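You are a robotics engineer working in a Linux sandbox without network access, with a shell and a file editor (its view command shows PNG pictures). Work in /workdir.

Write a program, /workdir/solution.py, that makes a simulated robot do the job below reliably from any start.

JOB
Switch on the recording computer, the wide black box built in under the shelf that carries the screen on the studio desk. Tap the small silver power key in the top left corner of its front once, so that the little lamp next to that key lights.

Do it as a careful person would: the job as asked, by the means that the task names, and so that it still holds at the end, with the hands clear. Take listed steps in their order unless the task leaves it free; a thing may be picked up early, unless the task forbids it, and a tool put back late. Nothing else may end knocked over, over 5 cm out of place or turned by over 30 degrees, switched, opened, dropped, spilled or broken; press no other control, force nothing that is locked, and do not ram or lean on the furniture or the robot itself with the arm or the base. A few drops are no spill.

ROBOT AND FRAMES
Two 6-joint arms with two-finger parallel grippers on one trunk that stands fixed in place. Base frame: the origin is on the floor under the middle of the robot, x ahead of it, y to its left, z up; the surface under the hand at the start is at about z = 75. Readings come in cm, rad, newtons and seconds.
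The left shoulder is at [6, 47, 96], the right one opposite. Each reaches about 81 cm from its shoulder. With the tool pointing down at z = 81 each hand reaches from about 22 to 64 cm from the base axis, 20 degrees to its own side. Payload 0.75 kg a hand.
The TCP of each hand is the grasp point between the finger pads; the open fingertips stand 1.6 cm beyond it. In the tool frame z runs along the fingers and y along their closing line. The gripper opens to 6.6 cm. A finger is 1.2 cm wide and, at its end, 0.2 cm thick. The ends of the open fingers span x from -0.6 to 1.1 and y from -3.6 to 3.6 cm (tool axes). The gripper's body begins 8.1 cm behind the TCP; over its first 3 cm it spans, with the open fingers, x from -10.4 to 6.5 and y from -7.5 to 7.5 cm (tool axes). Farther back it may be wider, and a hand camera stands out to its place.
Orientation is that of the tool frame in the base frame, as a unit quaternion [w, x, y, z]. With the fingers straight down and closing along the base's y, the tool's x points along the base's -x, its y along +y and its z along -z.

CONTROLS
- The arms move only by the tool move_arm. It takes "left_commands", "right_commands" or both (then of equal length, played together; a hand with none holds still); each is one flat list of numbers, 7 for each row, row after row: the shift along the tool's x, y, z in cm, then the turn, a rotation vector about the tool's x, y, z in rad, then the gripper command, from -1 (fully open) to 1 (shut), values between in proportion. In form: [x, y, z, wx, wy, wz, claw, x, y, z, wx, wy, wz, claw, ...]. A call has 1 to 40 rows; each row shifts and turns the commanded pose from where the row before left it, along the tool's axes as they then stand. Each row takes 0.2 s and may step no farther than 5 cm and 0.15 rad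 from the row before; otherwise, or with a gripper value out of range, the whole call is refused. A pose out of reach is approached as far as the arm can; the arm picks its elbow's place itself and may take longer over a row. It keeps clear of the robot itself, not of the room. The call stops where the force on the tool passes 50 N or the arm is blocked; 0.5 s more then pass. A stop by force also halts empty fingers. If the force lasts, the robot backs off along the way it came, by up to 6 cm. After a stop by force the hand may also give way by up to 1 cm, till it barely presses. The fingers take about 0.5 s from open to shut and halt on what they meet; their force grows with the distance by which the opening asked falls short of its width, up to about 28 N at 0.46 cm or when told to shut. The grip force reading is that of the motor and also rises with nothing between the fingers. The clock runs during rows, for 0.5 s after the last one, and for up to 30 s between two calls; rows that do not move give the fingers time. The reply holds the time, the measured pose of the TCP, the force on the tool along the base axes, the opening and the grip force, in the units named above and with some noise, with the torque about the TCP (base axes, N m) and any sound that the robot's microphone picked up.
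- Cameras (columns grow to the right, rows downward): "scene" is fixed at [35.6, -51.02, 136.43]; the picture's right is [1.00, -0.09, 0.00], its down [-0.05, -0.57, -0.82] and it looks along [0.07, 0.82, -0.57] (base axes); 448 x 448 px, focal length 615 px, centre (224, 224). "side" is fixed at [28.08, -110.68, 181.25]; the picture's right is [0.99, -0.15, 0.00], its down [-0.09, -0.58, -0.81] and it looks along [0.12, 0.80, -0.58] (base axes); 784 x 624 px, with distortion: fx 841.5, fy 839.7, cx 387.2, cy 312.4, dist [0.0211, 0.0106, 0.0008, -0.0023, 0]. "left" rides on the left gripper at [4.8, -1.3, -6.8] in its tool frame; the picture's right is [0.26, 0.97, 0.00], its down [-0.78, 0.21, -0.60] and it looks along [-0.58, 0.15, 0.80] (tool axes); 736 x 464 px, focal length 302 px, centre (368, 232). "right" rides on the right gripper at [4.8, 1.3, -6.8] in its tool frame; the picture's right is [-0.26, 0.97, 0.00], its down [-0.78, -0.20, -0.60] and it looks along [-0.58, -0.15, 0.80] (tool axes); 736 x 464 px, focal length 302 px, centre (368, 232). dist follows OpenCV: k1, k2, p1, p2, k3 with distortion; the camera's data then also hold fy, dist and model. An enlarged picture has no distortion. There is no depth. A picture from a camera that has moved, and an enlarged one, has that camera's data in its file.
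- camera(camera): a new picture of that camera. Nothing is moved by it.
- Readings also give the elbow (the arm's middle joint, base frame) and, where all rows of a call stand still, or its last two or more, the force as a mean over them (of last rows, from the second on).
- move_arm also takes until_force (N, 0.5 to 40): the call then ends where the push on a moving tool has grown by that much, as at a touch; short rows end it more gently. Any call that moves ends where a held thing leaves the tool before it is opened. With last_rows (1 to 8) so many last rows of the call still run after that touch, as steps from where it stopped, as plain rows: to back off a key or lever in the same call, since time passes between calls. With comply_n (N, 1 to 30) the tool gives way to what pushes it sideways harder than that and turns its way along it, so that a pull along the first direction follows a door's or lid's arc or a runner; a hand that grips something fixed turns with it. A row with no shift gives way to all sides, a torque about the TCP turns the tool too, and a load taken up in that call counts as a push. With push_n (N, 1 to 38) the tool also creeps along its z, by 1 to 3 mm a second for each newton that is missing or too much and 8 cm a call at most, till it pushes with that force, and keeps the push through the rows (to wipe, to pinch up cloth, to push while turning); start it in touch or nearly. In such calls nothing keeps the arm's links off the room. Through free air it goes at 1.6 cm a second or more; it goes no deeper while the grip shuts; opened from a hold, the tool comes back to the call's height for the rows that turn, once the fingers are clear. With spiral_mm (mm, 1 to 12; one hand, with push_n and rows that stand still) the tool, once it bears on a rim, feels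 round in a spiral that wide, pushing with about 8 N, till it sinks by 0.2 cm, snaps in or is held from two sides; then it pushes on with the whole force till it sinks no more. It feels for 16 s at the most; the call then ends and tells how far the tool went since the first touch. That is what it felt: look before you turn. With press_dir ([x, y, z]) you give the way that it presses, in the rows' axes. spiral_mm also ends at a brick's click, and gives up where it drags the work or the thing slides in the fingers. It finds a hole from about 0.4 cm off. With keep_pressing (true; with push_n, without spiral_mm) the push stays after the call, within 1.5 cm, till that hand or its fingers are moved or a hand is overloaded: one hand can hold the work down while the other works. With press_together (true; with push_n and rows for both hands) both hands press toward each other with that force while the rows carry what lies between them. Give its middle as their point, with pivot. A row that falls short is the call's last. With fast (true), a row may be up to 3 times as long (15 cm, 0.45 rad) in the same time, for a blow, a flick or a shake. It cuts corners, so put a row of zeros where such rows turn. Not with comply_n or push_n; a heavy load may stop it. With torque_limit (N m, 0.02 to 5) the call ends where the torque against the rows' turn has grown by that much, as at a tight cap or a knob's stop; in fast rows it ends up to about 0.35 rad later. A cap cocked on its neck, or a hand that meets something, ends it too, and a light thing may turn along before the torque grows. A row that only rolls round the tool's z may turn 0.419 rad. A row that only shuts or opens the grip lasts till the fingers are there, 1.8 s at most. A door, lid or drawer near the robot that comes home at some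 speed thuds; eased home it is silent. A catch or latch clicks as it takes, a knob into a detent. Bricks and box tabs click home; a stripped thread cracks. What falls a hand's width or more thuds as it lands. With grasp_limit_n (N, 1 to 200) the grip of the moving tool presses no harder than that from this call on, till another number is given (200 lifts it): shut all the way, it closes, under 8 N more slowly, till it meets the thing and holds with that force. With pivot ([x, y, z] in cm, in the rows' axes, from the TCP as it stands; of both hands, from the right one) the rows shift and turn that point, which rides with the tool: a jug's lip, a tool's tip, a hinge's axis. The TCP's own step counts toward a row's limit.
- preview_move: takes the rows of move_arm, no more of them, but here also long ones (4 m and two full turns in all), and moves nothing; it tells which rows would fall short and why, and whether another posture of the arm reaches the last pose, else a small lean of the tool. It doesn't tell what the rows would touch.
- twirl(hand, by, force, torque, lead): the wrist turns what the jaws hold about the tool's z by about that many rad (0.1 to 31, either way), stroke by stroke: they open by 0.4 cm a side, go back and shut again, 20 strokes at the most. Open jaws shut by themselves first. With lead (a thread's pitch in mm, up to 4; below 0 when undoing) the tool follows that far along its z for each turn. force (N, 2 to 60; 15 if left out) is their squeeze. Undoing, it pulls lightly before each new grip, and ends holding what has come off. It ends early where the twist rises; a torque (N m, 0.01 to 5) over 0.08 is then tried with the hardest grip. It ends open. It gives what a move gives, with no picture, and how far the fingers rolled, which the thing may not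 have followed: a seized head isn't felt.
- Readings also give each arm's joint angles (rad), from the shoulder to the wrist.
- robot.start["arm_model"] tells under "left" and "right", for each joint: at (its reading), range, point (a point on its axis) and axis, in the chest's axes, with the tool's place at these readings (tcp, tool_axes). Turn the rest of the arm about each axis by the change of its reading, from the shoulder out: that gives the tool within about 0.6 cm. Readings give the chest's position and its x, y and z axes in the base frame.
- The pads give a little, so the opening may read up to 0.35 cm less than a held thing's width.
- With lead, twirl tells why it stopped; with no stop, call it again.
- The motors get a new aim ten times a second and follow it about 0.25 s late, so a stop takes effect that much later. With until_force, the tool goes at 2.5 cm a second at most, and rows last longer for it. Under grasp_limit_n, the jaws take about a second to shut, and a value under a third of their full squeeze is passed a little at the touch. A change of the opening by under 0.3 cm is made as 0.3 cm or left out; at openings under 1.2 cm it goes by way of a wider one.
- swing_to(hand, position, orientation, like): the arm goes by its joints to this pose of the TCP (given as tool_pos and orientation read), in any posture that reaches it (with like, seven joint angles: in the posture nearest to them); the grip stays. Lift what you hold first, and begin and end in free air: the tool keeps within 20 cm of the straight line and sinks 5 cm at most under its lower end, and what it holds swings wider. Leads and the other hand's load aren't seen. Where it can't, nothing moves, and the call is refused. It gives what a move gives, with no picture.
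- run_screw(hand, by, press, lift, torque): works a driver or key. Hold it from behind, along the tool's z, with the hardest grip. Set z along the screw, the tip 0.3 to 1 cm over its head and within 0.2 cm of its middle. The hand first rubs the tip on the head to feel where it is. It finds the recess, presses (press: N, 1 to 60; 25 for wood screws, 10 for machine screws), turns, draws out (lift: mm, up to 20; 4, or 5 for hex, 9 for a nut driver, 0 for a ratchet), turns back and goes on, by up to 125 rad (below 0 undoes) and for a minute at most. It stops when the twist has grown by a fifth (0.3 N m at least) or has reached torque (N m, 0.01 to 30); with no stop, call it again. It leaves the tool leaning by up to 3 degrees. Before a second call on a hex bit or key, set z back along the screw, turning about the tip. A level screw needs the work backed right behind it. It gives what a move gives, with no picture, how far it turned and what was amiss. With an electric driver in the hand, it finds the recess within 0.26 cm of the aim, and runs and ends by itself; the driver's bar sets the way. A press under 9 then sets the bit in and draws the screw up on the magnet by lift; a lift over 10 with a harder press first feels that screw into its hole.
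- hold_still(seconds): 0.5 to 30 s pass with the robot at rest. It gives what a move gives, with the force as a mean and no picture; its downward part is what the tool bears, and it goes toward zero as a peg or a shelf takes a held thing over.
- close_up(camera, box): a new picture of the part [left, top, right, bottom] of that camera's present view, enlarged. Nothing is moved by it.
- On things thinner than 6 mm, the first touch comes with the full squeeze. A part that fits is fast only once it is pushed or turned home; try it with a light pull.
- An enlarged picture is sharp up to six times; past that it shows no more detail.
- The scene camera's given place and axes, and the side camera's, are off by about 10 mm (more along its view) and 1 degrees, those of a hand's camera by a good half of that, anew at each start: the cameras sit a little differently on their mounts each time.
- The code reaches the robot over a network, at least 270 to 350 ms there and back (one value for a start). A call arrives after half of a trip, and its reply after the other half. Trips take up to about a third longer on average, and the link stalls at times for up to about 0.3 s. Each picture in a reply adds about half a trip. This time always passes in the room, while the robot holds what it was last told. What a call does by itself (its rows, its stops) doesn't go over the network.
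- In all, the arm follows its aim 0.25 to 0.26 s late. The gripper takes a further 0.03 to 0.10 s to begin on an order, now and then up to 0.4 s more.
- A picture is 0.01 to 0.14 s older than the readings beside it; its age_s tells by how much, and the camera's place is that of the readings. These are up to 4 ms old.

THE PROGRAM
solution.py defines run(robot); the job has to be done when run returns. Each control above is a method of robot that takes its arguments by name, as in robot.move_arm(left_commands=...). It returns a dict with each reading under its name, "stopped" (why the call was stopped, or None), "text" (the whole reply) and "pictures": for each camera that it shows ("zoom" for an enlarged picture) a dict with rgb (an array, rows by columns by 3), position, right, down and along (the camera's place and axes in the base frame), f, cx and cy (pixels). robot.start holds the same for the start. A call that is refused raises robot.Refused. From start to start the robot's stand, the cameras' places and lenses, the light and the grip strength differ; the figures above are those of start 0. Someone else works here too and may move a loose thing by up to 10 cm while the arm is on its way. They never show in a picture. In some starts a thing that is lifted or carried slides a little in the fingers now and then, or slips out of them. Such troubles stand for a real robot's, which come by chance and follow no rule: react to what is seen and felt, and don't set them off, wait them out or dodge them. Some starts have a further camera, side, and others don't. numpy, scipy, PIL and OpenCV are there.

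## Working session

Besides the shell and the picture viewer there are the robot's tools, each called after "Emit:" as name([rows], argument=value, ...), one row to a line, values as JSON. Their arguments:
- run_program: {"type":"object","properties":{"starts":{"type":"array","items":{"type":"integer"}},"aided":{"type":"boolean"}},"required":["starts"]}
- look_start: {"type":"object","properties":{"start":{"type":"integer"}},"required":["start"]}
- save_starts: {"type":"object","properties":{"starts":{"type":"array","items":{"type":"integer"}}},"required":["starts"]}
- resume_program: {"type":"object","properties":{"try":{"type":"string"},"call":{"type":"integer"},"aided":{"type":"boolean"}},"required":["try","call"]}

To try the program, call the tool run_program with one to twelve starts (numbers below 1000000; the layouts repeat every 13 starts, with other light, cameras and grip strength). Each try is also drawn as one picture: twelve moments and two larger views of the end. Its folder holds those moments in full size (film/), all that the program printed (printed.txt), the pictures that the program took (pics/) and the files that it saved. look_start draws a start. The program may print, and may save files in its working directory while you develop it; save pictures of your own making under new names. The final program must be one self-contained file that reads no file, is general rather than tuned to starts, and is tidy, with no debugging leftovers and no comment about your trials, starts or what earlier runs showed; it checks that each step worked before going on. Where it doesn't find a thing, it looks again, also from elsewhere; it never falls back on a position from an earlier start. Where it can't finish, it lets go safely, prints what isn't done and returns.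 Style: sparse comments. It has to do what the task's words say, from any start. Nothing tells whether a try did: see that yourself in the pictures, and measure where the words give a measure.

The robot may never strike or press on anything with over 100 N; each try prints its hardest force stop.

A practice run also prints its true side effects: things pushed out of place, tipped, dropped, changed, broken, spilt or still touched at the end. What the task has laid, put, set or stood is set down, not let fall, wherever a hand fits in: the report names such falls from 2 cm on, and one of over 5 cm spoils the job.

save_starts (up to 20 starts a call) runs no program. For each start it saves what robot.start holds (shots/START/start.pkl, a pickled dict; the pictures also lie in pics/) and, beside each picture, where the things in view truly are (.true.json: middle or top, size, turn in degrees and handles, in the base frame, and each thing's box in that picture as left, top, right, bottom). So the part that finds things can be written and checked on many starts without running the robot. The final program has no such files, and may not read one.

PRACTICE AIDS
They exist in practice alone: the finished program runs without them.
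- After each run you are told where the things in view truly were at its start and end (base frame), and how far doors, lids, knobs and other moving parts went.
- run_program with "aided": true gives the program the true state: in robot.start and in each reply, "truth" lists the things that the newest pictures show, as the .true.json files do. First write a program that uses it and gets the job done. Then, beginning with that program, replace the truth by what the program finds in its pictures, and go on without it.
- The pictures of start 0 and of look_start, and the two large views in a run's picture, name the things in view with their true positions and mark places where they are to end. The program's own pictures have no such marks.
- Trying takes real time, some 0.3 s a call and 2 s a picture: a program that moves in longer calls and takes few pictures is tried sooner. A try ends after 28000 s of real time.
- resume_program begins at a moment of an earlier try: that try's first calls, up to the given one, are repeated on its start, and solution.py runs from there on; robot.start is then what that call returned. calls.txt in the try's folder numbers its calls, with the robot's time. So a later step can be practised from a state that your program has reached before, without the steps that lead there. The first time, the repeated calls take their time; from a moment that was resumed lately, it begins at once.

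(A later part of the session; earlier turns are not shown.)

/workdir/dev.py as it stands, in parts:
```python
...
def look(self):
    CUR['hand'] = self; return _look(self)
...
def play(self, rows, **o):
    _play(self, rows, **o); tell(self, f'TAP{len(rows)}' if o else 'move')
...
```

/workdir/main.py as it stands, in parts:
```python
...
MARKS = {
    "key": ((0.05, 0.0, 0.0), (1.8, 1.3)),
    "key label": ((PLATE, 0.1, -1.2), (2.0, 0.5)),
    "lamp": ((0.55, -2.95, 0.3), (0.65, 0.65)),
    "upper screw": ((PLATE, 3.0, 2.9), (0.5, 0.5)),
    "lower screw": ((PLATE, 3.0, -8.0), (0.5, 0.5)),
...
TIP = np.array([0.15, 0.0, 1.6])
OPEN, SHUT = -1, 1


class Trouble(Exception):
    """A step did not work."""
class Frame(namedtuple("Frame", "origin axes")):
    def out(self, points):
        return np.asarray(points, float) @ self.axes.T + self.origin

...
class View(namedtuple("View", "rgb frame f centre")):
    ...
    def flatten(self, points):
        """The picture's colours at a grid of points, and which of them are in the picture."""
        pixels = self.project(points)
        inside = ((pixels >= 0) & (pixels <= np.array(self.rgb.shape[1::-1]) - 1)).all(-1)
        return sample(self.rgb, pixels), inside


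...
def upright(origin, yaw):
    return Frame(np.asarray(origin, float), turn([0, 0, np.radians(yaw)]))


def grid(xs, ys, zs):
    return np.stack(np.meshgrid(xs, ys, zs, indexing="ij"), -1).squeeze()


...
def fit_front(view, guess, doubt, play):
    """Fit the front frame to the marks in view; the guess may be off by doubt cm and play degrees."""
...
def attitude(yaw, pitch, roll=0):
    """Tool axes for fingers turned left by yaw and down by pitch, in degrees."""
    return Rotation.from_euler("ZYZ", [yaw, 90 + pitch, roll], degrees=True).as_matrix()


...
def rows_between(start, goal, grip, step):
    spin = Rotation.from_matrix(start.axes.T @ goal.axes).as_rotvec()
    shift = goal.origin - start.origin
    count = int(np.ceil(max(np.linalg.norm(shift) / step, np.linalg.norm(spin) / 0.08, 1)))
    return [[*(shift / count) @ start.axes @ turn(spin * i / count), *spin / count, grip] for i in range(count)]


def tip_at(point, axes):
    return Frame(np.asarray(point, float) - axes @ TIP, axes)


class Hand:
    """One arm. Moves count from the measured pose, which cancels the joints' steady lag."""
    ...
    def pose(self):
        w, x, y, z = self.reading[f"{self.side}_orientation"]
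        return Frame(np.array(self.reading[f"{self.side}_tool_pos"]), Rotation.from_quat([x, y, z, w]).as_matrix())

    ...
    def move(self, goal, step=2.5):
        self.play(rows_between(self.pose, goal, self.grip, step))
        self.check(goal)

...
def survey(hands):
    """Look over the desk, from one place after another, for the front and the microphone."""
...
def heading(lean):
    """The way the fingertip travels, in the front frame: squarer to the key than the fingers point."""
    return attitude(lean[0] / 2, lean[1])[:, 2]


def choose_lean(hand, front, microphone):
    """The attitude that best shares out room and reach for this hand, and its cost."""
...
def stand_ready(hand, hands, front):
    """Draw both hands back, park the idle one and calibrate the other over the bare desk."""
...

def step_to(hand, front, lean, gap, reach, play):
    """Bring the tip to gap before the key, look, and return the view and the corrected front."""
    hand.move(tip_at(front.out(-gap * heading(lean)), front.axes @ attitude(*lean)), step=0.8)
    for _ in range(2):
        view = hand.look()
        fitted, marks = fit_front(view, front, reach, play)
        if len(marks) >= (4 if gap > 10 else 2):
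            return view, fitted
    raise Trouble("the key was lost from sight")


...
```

View /workdir/pics/z.png

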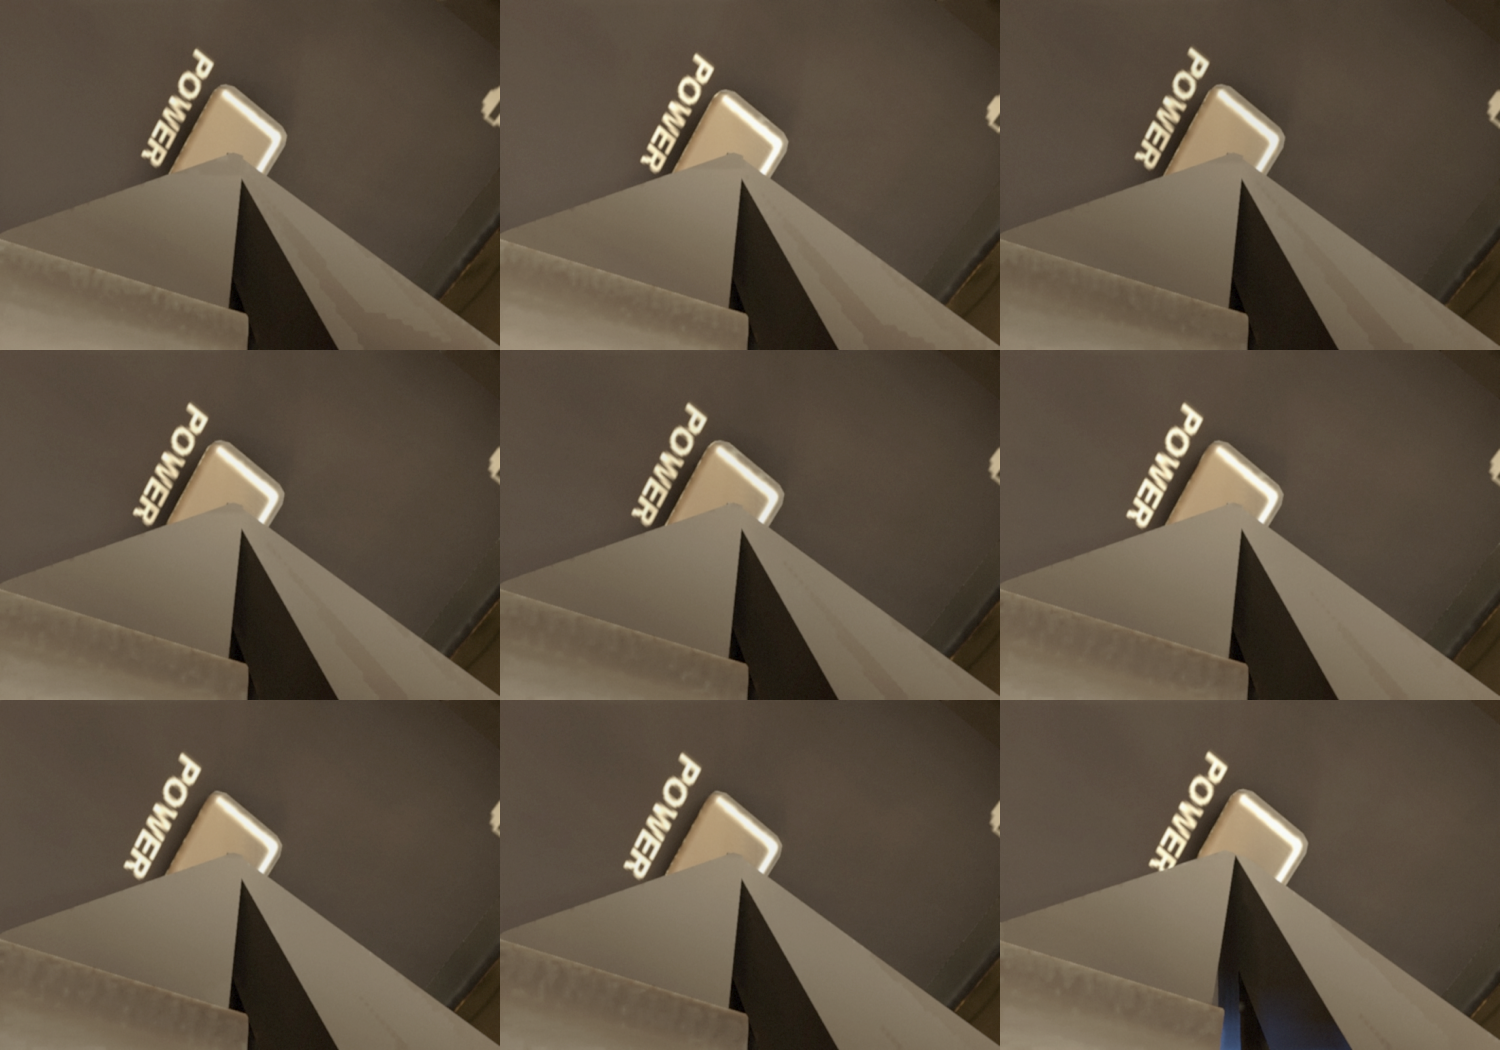

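View /workdir/runs/005_start3/film.png

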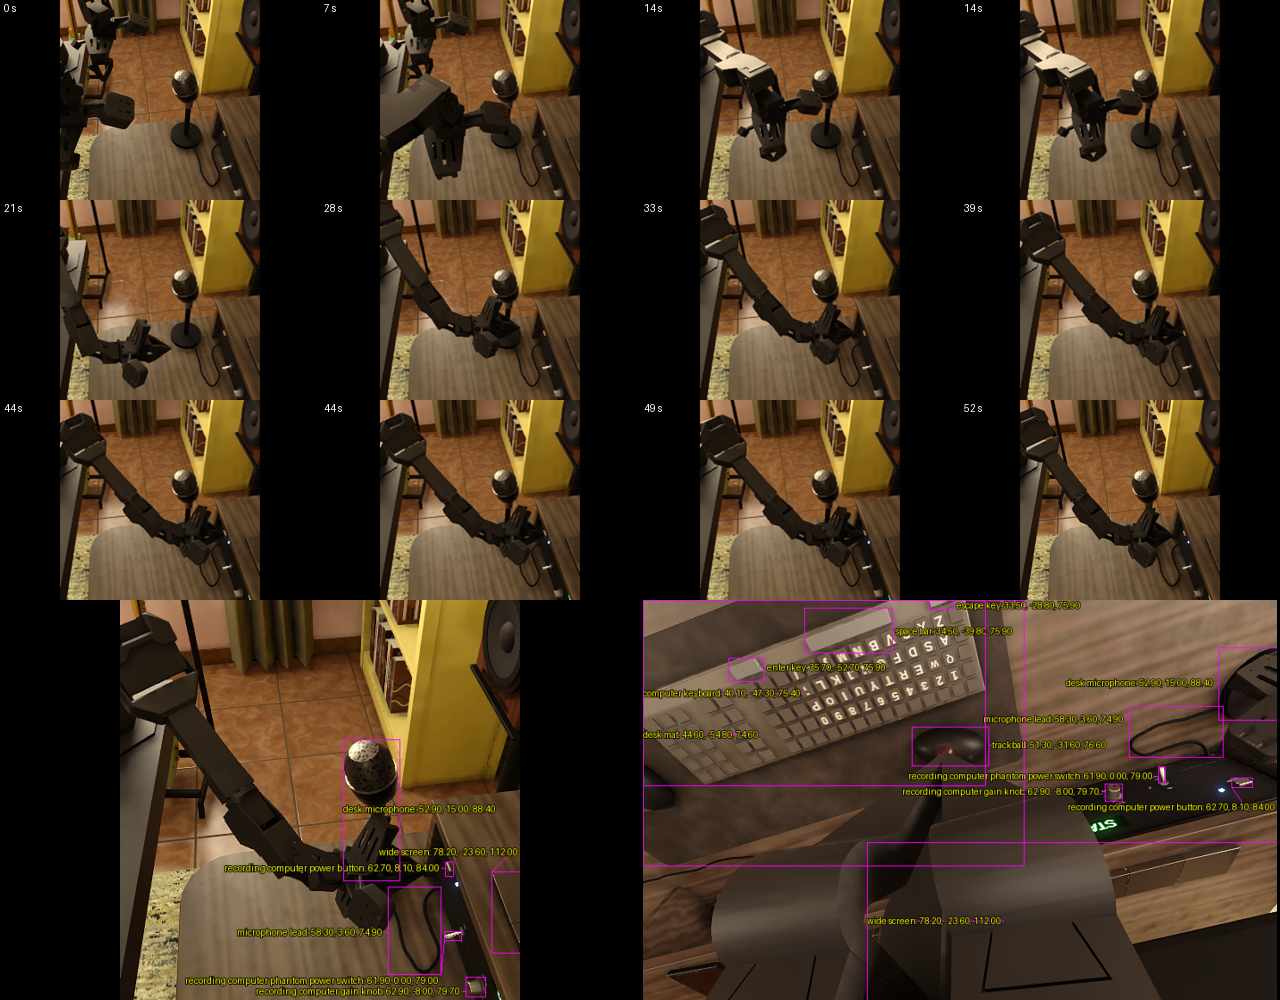

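```bash
cd /workdir && cp main.py main_v1.py && python - <<'EOF'
s=open('main.py').read()
i=s.index('def step_to(')
s=s[:i]+'''def face_front(hand, front, lean):
    """Swing the hand up before the computer and find the front in its own camera."""
    axes = front.axes @ attitude(lean[0], 22, lean[2])
    for shift in ((0, 0, 0), (-1, -4, -2), (-3, 1, 1)):
        go = hand.move if any(shift) else hand.swing
        go(tip_at(front.out(STAND_OFF + shift), axes))
        fitted, marks = fit_front(hand.look(), front, 5, 4)
        if len(marks) >= 5:
            return fitted
    raise Trouble("the computer's front was not found from close by")


def go_before_key(hand, front, lean, gap):
    hand.move(tip_at(front.out(-gap * heading(lean)), front.axes @ attitude(*lean)), step=0.8)


def lamp_glow(view, front):
    """The colours of the lamp, of its rim and of the plate around it."""
    offsets = grid(0, *[np.linspace(-1.5, 1.5, 61)] * 2)
    flat, _ = view.flatten(front.out(MARKS["lamp"][0] + offsets))
    radius = np.linalg.norm(offsets, axis=-1)
    return [np.median(flat[(radius >= a) & (radius < b)], 0) for a, b in ((0, 0.25), (0.45, 0.65), (1.2, 1.5))]


def read_lamp(hand, front, lean):
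    """Stand back until the lamp is in plain view; return whether it is lit, and the corrected front."""
    for gap in (13, 15, 18):
        go_before_key(hand, front, lean, gap)
        view = hand.look()
        fitted, marks = fit_front(view, front, 2.5, 2)
        if len(marks) >= 4:
            lamp, rim, plate = lamp_glow(view, fitted)
            lit = lamp[1] > 200
            if lit or "lamp" in marks:
                return lit, fitted
    raise Trouble("the lamp was not made out")


def close_in(hand, front, lean):
    """Steer the tip up to the key by sight; return the corrected front, or None if it is not lined up."""
    seen_from = np.inf
    for gap in (9, 6, 4):
        go_before_key(hand, front, lean, gap)
        fitted, marks = fit_front(hand.look(), front, 0.8, 0.7)
        if len(marks) >= 2:
            front, seen_from = fitted, gap
        elif seen_from - gap > 3:
            return None
    way = front.axes @ heading(lean)
    for gap in (2.1, 1.7, 1.3):
        hand.move(tip_at(front.origin - gap * way, hand.pose.axes), step=0.4)
        if gap < 2 and np.linalg.norm(np.cross(front.origin - hand.tip, way)) < 0.25:
            return front
    return None


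def tap(hand, front, lean, force):
    way = front.axes @ heading(lean)
    deep = tip_at(front.origin + 1.2 * way, hand.pose.axes)
    press = rows_between(hand.pose, deep, SHUT, 0.13)
    # Joint friction makes the hand sink as it turns back, so the release also lifts.
    release = rows_between(deep, deep._replace(origin=deep.origin - 4 * way + [0, 0, 1]), SHUT, 1.6)
    hand.play(press + release, until_force=force, last_rows=len(release))


def light_lamp(hand, front, lean):
    """Tap the key, and again more firmly only while the lamp is seen to stay dark."""
    lit, front = read_lamp(hand, front, lean)
    for force in TAP_FORCES:
        if lit:
            break
        aim = close_in(hand, front, lean)
        if aim is not None:
            tap(hand, aim, lean, force)
        lit, front = read_lamp(hand, front, lean)
    if not lit:
        raise Trouble("the lamp stayed dark")


def run(robot):
    hands = {side: Hand(robot, side) for side in ("right", "left")}
    front, microphone = survey(hands)
    (cost, lean), side = min((choose_lean(hand, front, microphone), side) for side, hand in hands.items())
    hand = hands[side]
    stand_ready(hand, hands, front)
    idle = hands["left" if side == "right" else "right"]
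    idle.look()
    front = face_front(hand, upright(front.origin, front.yaw), lean)
    cost, lean = choose_lean(hand, front, microphone)
    light_lamp(hand, front, lean)
    idle.look()
    robot.camera(camera="scene")
'''
s=s.replace('OPEN, SHUT = -1, 1\n','STAND_OFF = np.array([-18, -5, 6])\nTAP_FORCES = (12, 17, 22)\nOPEN, SHUT = -1, 1\n')
s=s.replace('\n\n\n\n','\n\n\n')
open('main.py','w').write(s)
EOF
cat main.py dev.py > solution.py; python -c "import solution"
```

```text
(no output)
```

Emit:
run_program(starts=[1,2,3,5,6,7,8,9,10,11,12])

```text
start 1: the program ran to its end; ended at 49 s after 28 calls; force stops 0; side effects: none; picture: runs/006_start1/film.png
truly, at the start (base frame, cm): recording computer power button middle [58.9, -5.0, 84.8], slid to -0.0 (shut 0.0, open 0.3); desk microphone middle [50.1, 3.3, 89.3], turned -5.0 degrees; recording computer gain knob middle [56.8, -20.9, 80.6], turned to -0.0 degrees (shut 0.0, open 270.0); recording computer phantom power switch middle [56.9, -12.8, 79.9], turned to -0.0 degrees (shut 0.0, open 50.0); recording computer monitor knob middle [56.1, -28.3, 80.6], turned to 135.0 degrees (shut 0.0, open 270.0); microphone lead middle [53.8, -8.8, 75.8]; recording computer phones knob middle [55.4, -35.8, 80.6], turned to 135.0 degrees (shut 0.0, open 270.0); escape key middle [24.6, -37.3, 76.8], slid to -0.0 (shut 0.0, open 0.3); trackball middle [41.8, -42.6, 77.5], turned -25.0 degrees; space bar middle [24.0, -48.2, 76.8], slid to -0.0 (shut 0.0, open 0.3); wide screen middle [69.6, -38.6, 112.8], turned -95.0 degrees; computer keyboard middle [28.5, -56.5, 76.2], turned -93.0 degrees
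truly, at the end (base frame, cm): recording computer power button middle [58.9, -5.0, 84.8], slid to -0.0 (shut 0.0, open 0.3); desk microphone middle [50.1, 3.3, 89.3], turned -5.0 degrees; microphone lead middle [53.8, -8.8, 75.8]; recording computer phantom power switch middle [56.9, -12.8, 79.9], turned to -0.0 degrees (shut 0.0, open 50.0); recording computer gain knob middle [56.8, -20.9, 80.6], turned to -0.0 degrees (shut 0.0, open 270.0); recording computer monitor knob middle [56.1, -28.3, 80.6], turned to 135.0 degrees (shut 0.0, open 270.0); recording computer phones knob middle [55.4, -35.8, 80.6], turned to 135.0 degrees (shut 0.0, open 270.0); trackball middle [41.8, -42.6, 77.5], turned -25.0 degrees; escape key middle [24.6, -37.3, 76.8], slid to -0.0 (shut 0.0, open 0.3)
truly, parts that move: recording computer power button slides from 0 (shut) to 3 (open) mm: -0 at the start, -0 to -0 on the way, -0 at the end; recording computer gain knob turns from 0 (shut) to 270 (open) degrees: -0 at the start, -0 to -0 on the way, -0 at the end; recording computer phantom power switch turns from 0 (shut) to 50 (open) degrees: -0 at the start, -0 to -0 on the way, -0 at the end; recording computer monitor knob turns from 0 (shut) to 270 (open) degrees: 135 at the start, 135 to 135 on the way, 135 at the end; recording computer phones knob turns from 0 (shut) to 270 (open) degrees: 135 at the start, 135 to 135 on the way, 135 at the end; escape key slides from 0 (shut) to 3 (open) mm: -0 at the start, -0 to -0 on the way, -0 at the end; space bar slides from 0 (shut) to 3 (open) mm: -0 at the start, -0 to -0 on the way, -0 at the end

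start 2: the program crashed; ended at 9 s after 4 calls; force stops 0; side effects: none; picture: runs/006_start2/film.png
truly, at the start (base frame, cm): recording computer power button middle [64.0, -36.4, 85.4], slid to -0.0 (shut 0.0, open 0.3); desk microphone middle [55.3, -28.1, 89.8], turned -5.0 degrees; escape key middle [29.9, -68.8, 77.3], slid to -0.0 (shut 0.0, open 0.3); microphone lead middle [59.0, -40.2, 76.3]; recording computer phantom power switch middle [62.0, -44.3, 80.4], turned to -0.0 degrees (shut 0.0, open 50.0); recording computer gain knob middle [62.0, -52.3, 81.1], turned to -0.0 degrees (shut 0.0, open 270.0)
truly, at the end (base frame, cm): recording computer power button middle [64.0, -36.4, 85.4], slid to -0.0 (shut 0.0, open 0.3); desk microphone middle [55.3, -28.1, 89.8], turned -5.0 degrees; recording computer phantom power switch middle [62.0, -44.3, 80.4], turned to -0.0 degrees (shut 0.0, open 50.0); microphone lead middle [59.0, -40.2, 76.3]; recording computer gain knob middle [62.0, -52.3, 81.1], turned to -0.0 degrees (shut 0.0, open 270.0); recording computer monitor knob middle [61.3, -59.8, 81.1], turned to 135.0 degrees (shut 0.0, open 270.0); escape key middle [29.9, -68.8, 77.3], slid to -0.0 (shut 0.0, open 0.3); recording computer phones knob middle [60.7, -67.2, 81.1], turned to 135.0 degrees (shut 0.0, open 270.0)
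truly, parts that move: recording computer power button slides from 0 (shut) to 3 (open) mm: -0 at the start, -0 to -0 on the way, -0 at the end; escape key slides from 0 (shut) to 3 (open) mm: -0 at the start, -0 to -0 on the way, -0 at the end; recording computer phantom power switch turns from 0 (shut) to 50 (open) degrees: -0 at the start, -0 to -0 on the way, -0 at the end; recording computer gain knob turns from 0 (shut) to 270 (open) degrees: -0 at the start, -0 to -0 on the way, -0 at the end; recording computer monitor knob turns from 0 (shut) to 270 (open) degrees: 135 at the start, 135 to 135 on the way, 135 at the end; recording computer phones knob turns from 0 (shut) to 270 (open) degrees: 135 at the start, 135 to 135 on the way, 135 at the end
Traceback (most recent call last):
  File "solution.py", line 576, in run
    try: _run(robot)
         ~~~~^^^^^^^
  File "solution.py", line 528, in run
    stand_ready(hand, hands, front)
    ~~~~~~~~~~~^^^^^^^^^^^^^^^^^^^^
  File "solution.py", line 432, in stand_ready
    each.move(Frame(desk.out([-28, desk.into(each.pose.origin)[1], 16]), down))
    ~~~~~~~~~^^^^^^^^^^^^^^^^^^^^^^^^^^^^^^^^^^^^^^^^^^^^^^^^^^^^^^^^^^^^^^^^^^
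  File "solution.py", line 354, in move
    self.check(goal)
    ~~~~~~~~~~^^^^^^
  File "solution.py", line 350, in check
    raise Trouble(f"the {self.side} hand did not arrive ({self.reading['stopped'] or 'it fell short'})")
<run_path>.Trouble: the left hand did not arrive (it fell short)

start 3: the program ran to its end; ended at 47 s after 28 calls; force stops 0; side effects: none; picture: runs/006_start3/film.png
truly, at the start (base frame, cm): recording computer power button middle [62.7, 8.1, 84.0], slid to -0.0 (shut 0.0, open 0.3); desk microphone middle [52.9, 15.0, 88.4], turned 3.0 degrees; escape key middle [33.5, -28.8, 75.9], slid to -0.0 (shut 0.0, open 0.3); microphone lead middle [58.3, 3.6, 74.9]; recording computer phantom power switch middle [61.9, 0.0, 79.0], turned to -0.0 degrees (shut 0.0, open 50.0); space bar middle [34.5, -39.8, 75.9], slid to -0.0 (shut 0.0, open 0.3); recording computer gain knob middle [62.9, -8.0, 79.7], turned to 0.0 degrees (shut 0.0, open 270.0)
truly, at the end (base frame, cm): recording computer power button middle [62.7, 8.1, 84.0], slid to -0.0 (shut 0.0, open 0.3); desk microphone middle [52.9, 15.0, 88.4], turned 3.0 degrees; microphone lead middle [58.3, 3.6, 74.9]; recording computer phantom power switch middle [61.9, 0.0, 79.0], turned to -0.0 degrees (shut 0.0, open 50.0); recording computer gain knob middle [62.9, -8.0, 79.7], turned to 0.0 degrees (shut 0.0, open 270.0); recording computer monitor knob middle [63.4, -15.4, 79.7], turned to 135.0 degrees (shut 0.0, open 270.0); escape key middle [33.5, -28.8, 75.9], slid to -0.0 (shut 0.0, open 0.3); trackball middle [51.3, -31.6, 76.6], turned -17.0 degrees; space bar middle [34.5, -39.8, 75.9], slid to -0.0 (shut 0.0, open 0.3); computer keyboard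 middle [40.1, -47.3, 75.4], turned -85.0 degrees; recording computer phones knob middle [63.8, -22.9, 79.7], turned to 135.0 degrees (shut 0.0, open 270.0); enter key middle [35.7, -52.7, 75.9], slid to -0.0 (shut 0.0, open 0.3); desk mat middle [44.6, -54.8, 74.6], turned 5.0 degrees; wide screen middle [78.2, -23.6, 112.0], turned -87.0 degrees
truly, parts that move: recording computer power button slides from 0 (shut) to 3 (open) mm: -0 at the start, -0 to -0 on the way, -0 at the end; escape key slides from 0 (shut) to 3 (open) mm: -0 at the start, -0 to -0 on the way, -0 at the end; recording computer phantom power switch turns from 0 (shut) to 50 (open) degrees: -0 at the start, -0 to -0 on the way, -0 at the end; space bar slides from 0 (shut) to 3 (open) mm: -0 at the start, -0 to -0 on the way, -0 at the end; recording computer gain knob turns from 0 (shut) to 270 (open) degrees: 0 at the start, 0 to 0 on the way, 0 at the end; recording computer monitor knob turns from 0 (shut) to 270 (open) degrees: 135 at the start, 135 to 135 on the way, 135 at the end; recording computer phones knob turns from 0 (shut) to 270 (open) degrees: 135 at the start, 135 to 135 on the way, 135 at the end; headphone amplifier left knob turns from 0 (shut) to 270 (open) degrees: 0 at the start, 0 to 0 on the way, 0 at the end

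start 5: the program ran to its end; ended at 47 s after 28 calls; force stops 0; side effects: none; picture: runs/006_start5/film.png
truly, at the start (base frame, cm): recording computer power button middle [59.0, 5.8, 83.9], slid to -0.0 (shut 0.0, open 0.3); desk microphone middle [49.7, 13.5, 88.3], turned -1.0 degrees; escape key middle [27.0, -28.7, 75.8], slid to -0.0 (shut 0.0, open 0.3); recording computer gain knob middle [58.0, -10.1, 79.6], turned to 0.0 degrees (shut 0.0, open 270.0); recording computer monitor knob middle [57.8, -17.6, 79.6], turned to 135.0 degrees (shut 0.0, open 270.0); recording computer phantom power switch middle [57.6, -2.1, 78.9], turned to -0.0 degrees (shut 0.0, open 50.0); microphone lead middle [54.3, 1.7, 74.8]; trackball middle [44.5, -32.9, 76.5], turned -21.0 degrees; recording computer phones knob middle [57.7, -25.1, 79.6], turned to 135.0 degrees (shut 0.0, open 270.0); space bar middle [27.2, -39.7, 75.8], slid to -0.0 (shut 0.0, open 0.3); computer keyboard middle [32.2, -47.6, 75.3], turned -89.0 degrees; wide screen middle [72.0, -26.9, 111.9], turned -91.0 degrees
truly, at the end (base frame, cm): recording computer power button middle [59.0, 5.8, 83.9], slid to -0.0 (shut 0.0, open 0.3); desk microphone middle [49.7, 13.5, 88.3], turned -1.0 degrees; microphone lead middle [54.3, 1.7, 74.8]; recording computer phantom power switch middle [57.6, -2.1, 78.9], turned to -0.0 degrees (shut 0.0, open 50.0); recording computer gain knob middle [58.0, -10.1, 79.6], turned to 0.0 degrees (shut 0.0, open 270.0); recording computer monitor knob middle [57.8, -17.6, 79.6], turned to 135.0 degrees (shut 0.0, open 270.0); escape key middle [27.0, -28.7, 75.8], slid to -0.0 (shut 0.0, open 0.3); space bar middle [27.2, -39.7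, 75.8], slid to -0.0 (shut 0.0, open 0.3); trackball middle [44.5, -32.9, 76.5], turned -21.0 degrees; recording computer phones knob middle [57.7, -25.1, 79.6], turned to 135.0 degrees (shut 0.0, open 270.0); computer keyboard middle [32.2, -47.6, 75.3], turned -89.0 degrees; enter key middle [27.4, -52.7, 75.8], slid to -0.0 (shut 0.0, open 0.3); desk mat middle [36.1, -55.4, 74.5], turned 0.0 degrees; wide screen middle [72.0, -26.9, 111.9], turned -91.0 degrees
truly, parts that move: recording computer power button slides from 0 (shut) to 3 (open) mm: -0 at the start, -0 to -0 on the way, -0 at the end; escape key slides from 0 (shut) to 3 (open) mm: -0 at the start, -0 to -0 on the way, -0 at the end; recording computer gain knob turns from 0 (shut) to 270 (open) degrees: 0 at the start, 0 to 0 on the way, 0 at the end; recording computer monitor knob turns from 0 (shut) to 270 (open) degrees: 135 at the start, 135 to 135 on the way, 135 at the end; recording computer phantom power switch turns from 0 (shut) to 50 (open) degrees: -0 at the start, -0 to -0 on the way, -0 at the end; recording computer phones knob turns from 0 (shut) to 270 (open) degrees: 135 at the start, 135 to 135 on the way, 135 at the end; space bar slides from 0 (shut) to 3 (open) mm: -0 at the start, -0 to -0 on the way, -0 at the end; enter key slides from 0 (shut) to 3 (open) mm: -0 at the start, -0 to -0 on the way, -0 at the end

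start 6: the program ran to its end; ended at 48 s after 28 calls; force stops 0; side effects: none; picture: runs/006_start6/film.png
truly, at the start (base frame, cm): recording computer power button middle [61.6, 0.5, 84.7], slid to -0.0 (shut 0.0, open 0.3); desk microphone middle [52.2, 8.1, 89.2], turned -1.0 degrees; microphone lead middle [56.9, -3.7, 75.7]; escape key middle [29.9, -34.3, 76.6], slid to -0.0 (shut 0.0, open 0.3); recording computer phantom power switch middle [60.2, -7.5, 79.8], turned to -0.0 degrees (shut 0.0, open 50.0); recording computer gain knob middle [60.7, -15.5, 80.4], turned to -0.0 degrees (shut 0.0, open 270.0); recording computer monitor knob middle [60.6, -23.0, 80.4], turned to 135.0 degrees (shut 0.0, open 270.0); trackball middle [47.4, -38.3, 77.4], turned -21.0 degrees; recording computer phones knob middle [60.5, -30.5, 80.4], turned to 135.0 degrees (shut 0.0, open 270.0); space bar middle [30.2, -45.3, 76.6], slid to -0.0 (shut 0.0, open 0.3)
truly, at the end (base frame, cm): recording computer power button middle [61.6, 0.5, 84.7], slid to -0.0 (shut 0.0, open 0.3); desk microphone middle [52.2, 8.1, 89.2], turned -1.0 degrees; microphone lead middle [56.9, -3.7, 75.7]; recording computer phantom power switch middle [60.2, -7.5, 79.8], turned to -0.0 degrees (shut 0.0, open 50.0); recording computer gain knob middle [60.7, -15.5, 80.4], turned to -0.0 degrees (shut 0.0, open 270.0); recording computer monitor knob middle [60.6, -23.0, 80.4], turned to 135.0 degrees (shut 0.0, open 270.0); recording computer phones knob middle [60.5, -30.5, 80.4], turned to 135.0 degrees (shut 0.0, open 270.0); trackball middle [47.4, -38.3, 77.4], turned -21.0 degrees; escape key middle [29.9, -34.3, 76.6], slid to -0.0 (shut 0.0,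 open 0.3)
truly, parts that move: recording computer power button slides from 0 (shut) to 3 (open) mm: -0 at the start, -0 to -0 on the way, -0 at the end; escape key slides from 0 (shut) to 3 (open) mm: -0 at the start, -0 to -0 on the way, -0 at the end; recording computer phantom power switch turns from 0 (shut) to 50 (open) degrees: -0 at the start, -0 to -0 on the way, -0 at the end; recording computer gain knob turns from 0 (shut) to 270 (open) degrees: -0 at the start, -0 to -0 on the way, -0 at the end; recording computer monitor knob turns from 0 (shut) to 270 (open) degrees: 135 at the start, 135 to 135 on the way, 135 at the end; recording computer phones knob turns from 0 (shut) to 270 (open) degrees: 135 at the start, 135 to 135 on the way, 135 at the end; space bar slides from 0 (shut) to 3 (open) mm: -0 at the start, -0 to -0 on the way, -0 at the end

start 7: the program ran to its end; ended at 47 s after 28 calls; force stops 0; side effects: none; picture: runs/006_start7/film.png
truly, at the start (base frame, cm): recording computer power button middle [59.8, 9.2, 84.3], slid to -0.0 (shut 0.0, open 0.3); desk microphone middle [50.0, 16.3, 88.8], turned 2.0 degrees; escape key middle [29.9, -27.2, 76.2], slid to -0.0 (shut 0.0, open 0.3); recording computer gain knob middle [59.7, -6.8, 80.0], turned to 0.0 degrees (shut 0.0, open 270.0); recording computer monitor knob middle [60.0, -14.3, 80.0], turned to 135.0 degrees (shut 0.0, open 270.0); recording computer phantom power switch middle [58.8, 1.1, 79.4], turned to -0.0 degrees (shut 0.0, open 50.0); trackball middle [47.6, -30.3, 77.0], turned -18.0 degrees; recording computer phones knob middle [60.3, -21.8, 80.0], turned to 135.0 degrees (shut 0.0, open 270.0); microphone lead middle [55.3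, 4.7, 75.3]; space bar middle [30.7, -38.2, 76.2], slid to -0.0 (shut 0.0, open 0.3); wide screen middle [74.7, -22.8, 112.3], turned -88.0 degrees
truly, at the end (base frame, cm): recording computer power button middle [59.8, 9.2, 84.3], slid to -0.0 (shut 0.0, open 0.3); desk microphone middle [50.0, 16.3, 88.8], turned 2.0 degrees; recording computer phantom power switch middle [58.8, 1.1, 79.4], turned to -0.0 degrees (shut 0.0, open 50.0); microphone lead middle [55.3, 4.7, 75.3]; recording computer gain knob middle [59.7, -6.8, 80.0], turned to 0.0 degrees (shut 0.0, open 270.0); recording computer monitor knob middle [60.0, -14.3, 80.0], turned to 135.0 degrees (shut 0.0, open 270.0); escape key middle [29.9, -27.2, 76.2], slid to -0.0 (shut 0.0, open 0.3); space bar middle [30.7, -38.2, 76.2], slid to -0.0 (shut 0.0, open 0.3); trackball middle [47.6, -30.3, 77.0], turned -18.0 degrees; computer keyboard middle [36.2, -45.8, 75.7], turned -86.0 degrees; recording computer phones knob middle [60.3, -21.8, 80.0], turned to 135.0 degrees (shut 0.0, open 270.0); enter key middle [31.7, -51.1, 76.2], slid to -0.0 (shut 0.0, open 0.3); desk mat middle [40.6, -53.4, 75.0], turned 4.0 degrees; wide screen middle [74.7, -22.8, 112.3], turned -88.0 degrees
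truly, parts that move: recording computer power button slides from 0 (shut) to 3 (open) mm: -0 at the start, -0 to -0 on the way, -0 at the end; escape key slides from 0 (shut) to 3 (open) mm: -0 at the start, -0 to -0 on the way, -0 at the end; recording computer gain knob turns from 0 (shut) to 270 (open) degrees: 0 at the start, 0 to 0 on the way, 0 at the end; recording computer monitor knob turns from 0 (shut) to 270 (open) degrees: 135 at the start, 135 to 135 on the way, 135 at the end; recording computer phantom power switch turns from 0 (shut) to 50 (open) degrees: -0 at the start, -0 to -0 on the way, -0 at the end; recording computer phones knob turns from 0 (shut) to 270 (open) degrees: 135 at the start, 135 to 135 on the way, 135 at the end; space bar slides from 0 (shut) to 3 (open) mm: -0 at the start, -0 to -0 on the way, -0 at the end; enter key slides from 0 (shut) to 3 (open) mm: -0 at the start, -0 to -0 on the way, -0 at the end

start 8: the program ran to its end; ended at 48 s after 28 calls; force stops 0; side effects: none; picture: runs/006_start8/film.png
truly, at the start (base frame, cm): recording computer power button middle [59.7, -5.6, 84.2], slid to -0.0 (shut 0.0, open 0.3); desk microphone middle [51.1, 2.9, 88.6], turned -6.0 degrees; recording computer gain knob middle [57.3, -21.4, 79.9], turned to 0.0 degrees (shut 0.0, open 270.0); recording computer monitor knob middle [56.5, -28.9, 79.9], turned to 135.0 degrees (shut 0.0, open 270.0); recording computer phantom power switch middle [57.6, -13.4, 79.2], turned to -0.0 degrees (shut 0.0, open 50.0); escape key middle [24.8, -37.2, 76.1], slid to -0.0 (shut 0.0, open 0.3); recording computer phones knob middle [55.7, -36.3, 79.9], turned to 135.0 degrees (shut 0.0, open 270.0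); microphone lead middle [54.6, -9.3, 75.1]; trackball middle [41.9, -42.9, 76.8], turned -26.0 degrees; wide screen middle [69.8, -39.4, 112.2], turned -96.0 degrees; space bar middle [24.0, -48.1, 76.1], slid to -0.0 (shut 0.0, open 0.3)
truly, at the end (base frame, cm): recording computer power button middle [59.7, -5.6, 84.2], slid to -0.0 (shut 0.0, open 0.3); desk microphone middle [51.1, 2.9, 88.6], turned -6.0 degrees; microphone lead middle [54.6, -9.3, 75.1]; recording computer phantom power switch middle [57.6, -13.4, 79.2], turned to -0.0 degrees (shut 0.0, open 50.0); recording computer gain knob middle [57.3, -21.4, 79.9], turned to 0.0 degrees (shut 0.0, open 270.0); escape key middle [24.8, -37.2, 76.1], slid to -0.0 (shut 0.0, open 0.3)
truly, parts that move: recording computer power button slides from 0 (shut) to 3 (open) mm: -0 at the start, -0 to -0 on the way, -0 at the end; recording computer gain knob turns from 0 (shut) to 270 (open) degrees: 0 at the start, 0 to 0 on the way, 0 at the end; recording computer monitor knob turns from 0 (shut) to 270 (open) degrees: 135 at the start, 135 to 135 on the way, 135 at the end; recording computer phantom power switch turns from 0 (shut) to 50 (open) degrees: -0 at the start, -0 to -0 on the way, -0 at the end; escape key slides from 0 (shut) to 3 (open) mm: -0 at the start, -0 to -0 on the way, -0 at the end; recording computer phones knob turns from 0 (shut) to 270 (open) degrees: 135 at the start, 135 to 135 on the way, 135 at the end; space bar slides from 0 (shut) to 3 (open) mm: -0 at the start, -0 to -0 on the way, -0 at the end

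start 9: the program ran to its end; ended at 48 s after 28 calls; force stops 0; side effects: none; picture: runs/006_start9/film.png
truly, at the start (base frame, cm): recording computer power button middle [59.5, 6.1, 84.1], slid to -0.0 (shut 0.0, open 0.3); desk microphone middle [50.2, 13.8, 88.5], turned -1.0 degrees; recording computer gain knob middle [58.5, -9.9, 79.8], turned to 0.0 degrees (shut 0.0, open 270.0); recording computer phantom power switch middle [58.0, -1.9, 79.1], turned to -0.0 degrees (shut 0.0, open 50.0); escape key middle [27.5, -28.5, 76.0], slid to -0.0 (shut 0.0, open 0.3); recording computer monitor knob middle [58.3, -17.4, 79.8], turned to 135.0 degrees (shut 0.0, open 270.0); microphone lead middle [54.7, 1.9, 75.0]; recording computer phones knob middle [58.2, -24.9, 79.8], turned to 135.0 degrees (shut 0.0, open 270.0); trackball middle [45.0, -32.6, 76.7], turned -21.0 degrees; space bar middle [27.7, -39.5, 76.0], slid to -0.0 (shut 0.0, open 0.3); computer keyboard middle [32.7, -47.4, 75.5], turned -89.0 degrees
truly, at the end (base frame, cm): recording computer power button middle [59.5, 6.1, 84.1], slid to -0.0 (shut 0.0, open 0.3); desk microphone middle [50.2, 13.8, 88.5], turned -1.0 degrees; microphone lead middle [54.7, 1.9, 75.0]; recording computer phantom power switch middle [58.0, -1.9, 79.1], turned to -0.0 degrees (shut 0.0, open 50.0); recording computer gain knob middle [58.5, -9.9, 79.8], turned to 0.0 degrees (shut 0.0, open 270.0); escape key middle [27.5, -28.5, 76.0], slid to -0.0 (shut 0.0, open 0.3); recording computer monitor knob middle [58.3, -17.4, 79.8], turned to 135.0 degrees (shut 0.0, open 270.0); space bar middle [27.7, -39.5, 76.0], slid to -0.0 (shut 0.0, open 0.3); trackball middle [45.0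, -32.6, 76.7], turned -21.0 degrees; computer keyboard middle [32.7, -47.4, 75.5], turned -89.0 degrees; recording computer phones knob middle [58.2, -24.9, 79.8], turned to 135.0 degrees (shut 0.0, open 270.0); enter key middle [27.9, -52.5, 76.0], slid to -0.0 (shut 0.0, open 0.3); desk mat middle [36.6, -55.2, 74.7], turned 0.0 degrees; wide screen middle [72.5, -26.7, 112.1], turned -91.0 degrees
truly, parts that move: recording computer power button slides from 0 (shut) to 3 (open) mm: -0 at the start, -0 to -0 on the way, -0 at the end; recording computer gain knob turns from 0 (shut) to 270 (open) degrees: 0 at the start, 0 to 0 on the way, 0 at the end; recording computer phantom power switch turns from 0 (shut) to 50 (open) degrees: -0 at the start, -0 to -0 on the way, -0 at the end; escape key slides from 0 (shut) to 3 (open) mm: -0 at the start, -0 to -0 on the way, -0 at the end; recording computer monitor knob turns from 0 (shut) to 270 (open) degrees: 135 at the start, 135 to 135 on the way, 135 at the end; recording computer phones knob turns from 0 (shut) to 270 (open) degrees: 135 at the start, 135 to 135 on the way, 135 at the end; space bar slides from 0 (shut) to 3 (open) mm: -0 at the start, -0 to -0 on the way, -0 at the end; enter key slides from 0 (shut) to 3 (open) mm: -0 at the start, -0 to -0 on the way, -0 at the end

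start 10: the program ran to its end; ended at 49 s after 28 calls; force stops 0; side effects: none; picture: runs/006_start10/film.png
truly, at the start (base frame, cm): recording computer power button middle [58.7, 0.5, 85.3], slid to -0.0 (shut 0.0, open 0.3); desk microphone middle [49.3, 8.0, 89.7], turned 0.0 degrees; escape key middle [27.5, -34.7, 77.2], slid to -0.0 (shut 0.0, open 0.3); microphone lead middle [54.1, -3.8, 76.2]; recording computer gain knob middle [58.1, -15.5, 81.0], turned to -0.0 degrees (shut 0.0, open 270.0); recording computer phantom power switch middle [57.4, -7.5, 80.3], turned to -0.0 degrees (shut 0.0, open 50.0); recording computer monitor knob middle [58.1, -23.0, 81.0], turned to 135.0 degrees (shut 0.0, open 270.0); trackball middle [45.1, -38.5, 77.9], turned -20.0 degrees; recording computer phones knob middle [58.1, -30.5, 81.0], turned to 135.0 degrees (shut 0.0, open 270.0); space bar middle [27.9, -45.7, 77.2], slid to -0.0 (shut 0.0, open 0.3); wide screen middle [72.5, -32.0, 113.3], turned -90.0 degrees
truly, at the end (base frame, cm): recording computer power button middle [58.7, 0.5, 85.3], slid to -0.0 (shut 0.0, open 0.3); desk microphone middle [49.3, 8.0, 89.7], turned 0.0 degrees; microphone lead middle [54.1, -3.8, 76.2]; recording computer phantom power switch middle [57.4, -7.5, 80.3], turned to -0.0 degrees (shut 0.0, open 50.0); recording computer gain knob middle [58.1, -15.5, 81.0], turned to -0.0 degrees (shut 0.0, open 270.0); recording computer monitor knob middle [58.1, -23.0, 81.0], turned to 135.0 degrees (shut 0.0, open 270.0); trackball middle [45.1, -38.5, 77.9], turned -20.0 degrees
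truly, parts that move: recording computer power button slides from 0 (shut) to 3 (open) mm: -0 at the start, -0 to -0 on the way, -0 at the end; escape key slides from 0 (shut) to 3 (open) mm: -0 at the start, -0 to -0 on the way, -0 at the end; recording computer gain knob turns from 0 (shut) to 270 (open) degrees: -0 at the start, -0 to -0 on the way, -0 at the end; recording computer phantom power switch turns from 0 (shut) to 50 (open) degrees: -0 at the start, -0 to -0 on the way, -0 at the end; recording computer monitor knob turns from 0 (shut) to 270 (open) degrees: 135 at the start, 135 to 135 on the way, 135 at the end; recording computer phones knob turns from 0 (shut) to 270 (open) degrees: 135 at the start, 135 to 135 on the way, 135 at the end; space bar slides from 0 (shut) to 3 (open) mm: -0 at the start, -0 to -0 on the way, -0 at the end

start 11: the program ran to its end; ended at 49 s after 28 calls; force stops 0; side effects: none; picture: runs/006_start11/film.png
truly, at the start (base frame, cm): recording computer power button middle [58.5, 9.1, 84.5], slid to -0.0 (shut 0.0, open 0.3); desk microphone middle [48.7, 16.2, 88.9], turned 3.0 degrees; recording computer gain knob middle [58.5, -6.9, 80.2], turned to -0.0 degrees (shut 0.0, open 270.0); recording computer phantom power switch middle [57.6, 1.1, 79.5], turned to -0.0 degrees (shut 0.0, open 50.0); recording computer monitor knob middle [58.9, -14.4, 80.2], turned to 135.0 degrees (shut 0.0, open 270.0); microphone lead middle [54.0, 4.7, 75.4]; escape key middle [28.8, -27.4, 76.4], slid to -0.0 (shut 0.0, open 0.3); recording computer phones knob middle [59.2, -21.9, 80.2], turned to 135.0 degrees (shut 0.0, open 270.0); trackball middle [46.6, -30.4, 77.1], turned -17.0 degrees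; space bar middle [29.7, -38.4, 76.4], slid to -0.0 (shut 0.0, open 0.3); wide screen middle [73.6, -22.7, 112.5], turned -87.0 degrees
truly, at the end (base frame, cm): recording computer power button middle [58.5, 9.1, 84.5], slid to -0.0 (shut 0.0, open 0.3); desk microphone middle [48.7, 16.2, 88.9], turned 3.0 degrees; microphone lead middle [54.0, 4.7, 75.4]; recording computer phantom power switch middle [57.6, 1.1, 79.5], turned to -0.0 degrees (shut 0.0, open 50.0); recording computer gain knob middle [58.5, -6.9, 80.2], turned to -0.0 degrees (shut 0.0, open 270.0); recording computer monitor knob middle [58.9, -14.4, 80.2], turned to 135.0 degrees (shut 0.0, open 270.0); escape key middle [28.8, -27.4, 76.4], slid to -0.0 (shut 0.0, open 0.3); space bar middle [29.7, -38.4, 76.4], slid to -0.0 (shut 0.0, open 0.3); trackball middle [46.6, -30.4, 77.1], turned -17.0 degrees; computer keyboard middle [35.2, -46.0, 75.9], turned -85.0 degrees; recording computer phones knob middle [59.2, -21.9, 80.2], turned to 135.0 degrees (shut 0.0, open 270.0); enter key middle [30.7, -51.3, 76.4], slid to -0.0 (shut 0.0, open 0.3); desk mat middle [39.6, -53.5, 75.1], turned 4.0 degrees; wide screen middle [73.6, -22.7, 112.5], turned -87.0 degrees; headphone amplifier left knob middle [63.0, -50.7, 78.2], turned to 0.0 degrees (shut 0.0, open 270.0)
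truly, parts that move: recording computer power button slides from 0 (shut) to 3 (open) mm: -0 at the start, -0 to -0 on the way, -0 at the end; recording computer gain knob turns from 0 (shut) to 270 (open) degrees: -0 at the start, -0 to -0 on the way, -0 at the end; recording computer phantom power switch turns from 0 (shut) to 50 (open) degrees: -0 at the start, -0 to -0 on the way, -0 at the end; recording computer monitor knob turns from 0 (shut) to 270 (open) degrees: 135 at the start, 135 to 135 on the way, 135 at the end; escape key slides from 0 (shut) to 3 (open) mm: -0 at the start, -0 to -0 on the way, -0 at the end; recording computer phones knob turns from 0 (shut) to 270 (open) degrees: 135 at the start, 135 to 135 on the way, 135 at the end; space bar slides from 0 (shut) to 3 (open) mm: -0 at the start, -0 to -0 on the way, -0 at the end; enter key slides from 0 (shut) to 3 (open) mm: -0 at the start, -0 to -0 on the way, -0 at the end

start 12: the program ran to its end; ended at 48 s after 28 calls; force stops 0; side effects: none; picture: runs/006_start12/film.png
truly, at the start (base frame, cm): recording computer power button middle [59.7, -5.9, 83.8], slid to -0.0 (shut 0.0, open 0.3); desk microphone middle [51.2, 2.6, 88.3], turned -6.0 degrees; recording computer gain knob middle [57.3, -21.7, 79.6], turned to -0.0 degrees (shut 0.0, open 270.0); recording computer monitor knob middle [56.4, -29.2, 79.6], turned to 135.0 degrees (shut 0.0, open 270.0); recording computer phantom power switch middle [57.6, -13.7, 78.9], turned to -0.0 degrees (shut 0.0, open 50.0); recording computer phones knob middle [55.6, -36.6, 79.6], turned to 135.0 degrees (shut 0.0, open 270.0); escape key middle [24.7, -37.3, 75.8], slid to -0.0 (shut 0.0, open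 0.3); microphone lead middle [54.6, -9.6, 74.8]; trackball middle [41.7, -43.1, 76.5], turned -26.0 degrees; wide screen middle [69.7, -39.7, 111.8], turned -96.0 degrees; space bar middle [23.9, -48.3, 75.8], slid to -0.0 (shut 0.0, open 0.3)
truly, at the end (base frame, cm): recording computer power button middle [59.7, -5.9, 83.8], slid to -0.0 (shut 0.0, open 0.3); desk microphone middle [51.2, 2.6, 88.3], turned -6.0 degrees; microphone lead middle [54.6, -9.6, 74.8]; recording computer phantom power switch middle [57.6, -13.7, 78.9], turned to -0.0 degrees (shut 0.0, open 50.0); recording computer gain knob middle [57.3, -21.7, 79.6], turned to -0.0 degrees (shut 0.0, open 270.0); recording computer monitor knob middle [56.4, -29.2, 79.6], turned to 135.0 degrees (shut 0.0, open 270.0); recording computer phones knob middle [55.6, -36.6, 79.6], turned to 135.0 degrees (shut 0.0, open 270.0); escape key middle [24.7, -37.3, 75.8], slid to -0.0 (shut 0.0, open 0.3)
truly, parts that move: recording computer power button slides from 0 (shut) to 3 (open) mm: -0 at the start, -0 to -0 on the way, -0 at the end; recording computer gain knob turns from 0 (shut) to 270 (open) degrees: -0 at the start, -0 to -0 on the way, -0 at the end; recording computer monitor knob turns from 0 (shut) to 270 (open) degrees: 135 at the start, 135 to 135 on the way, 135 at the end; recording computer phantom power switch turns from 0 (shut) to 50 (open) degrees: -0 at the start, -0 to -0 on the way, -0 at the end; recording computer phones knob turns from 0 (shut) to 270 (open) degrees: 135 at the start, 135 to 135 on the way, 135 at the end; escape key slides from 0 (shut) to 3 (open) mm: -0 at the start, -0 to -0 on the way, -0 at the end; space bar slides from 0 (shut) to 3 (open) mm: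 -0 at the start, -0 to -0 on the way, -0 at the end
```

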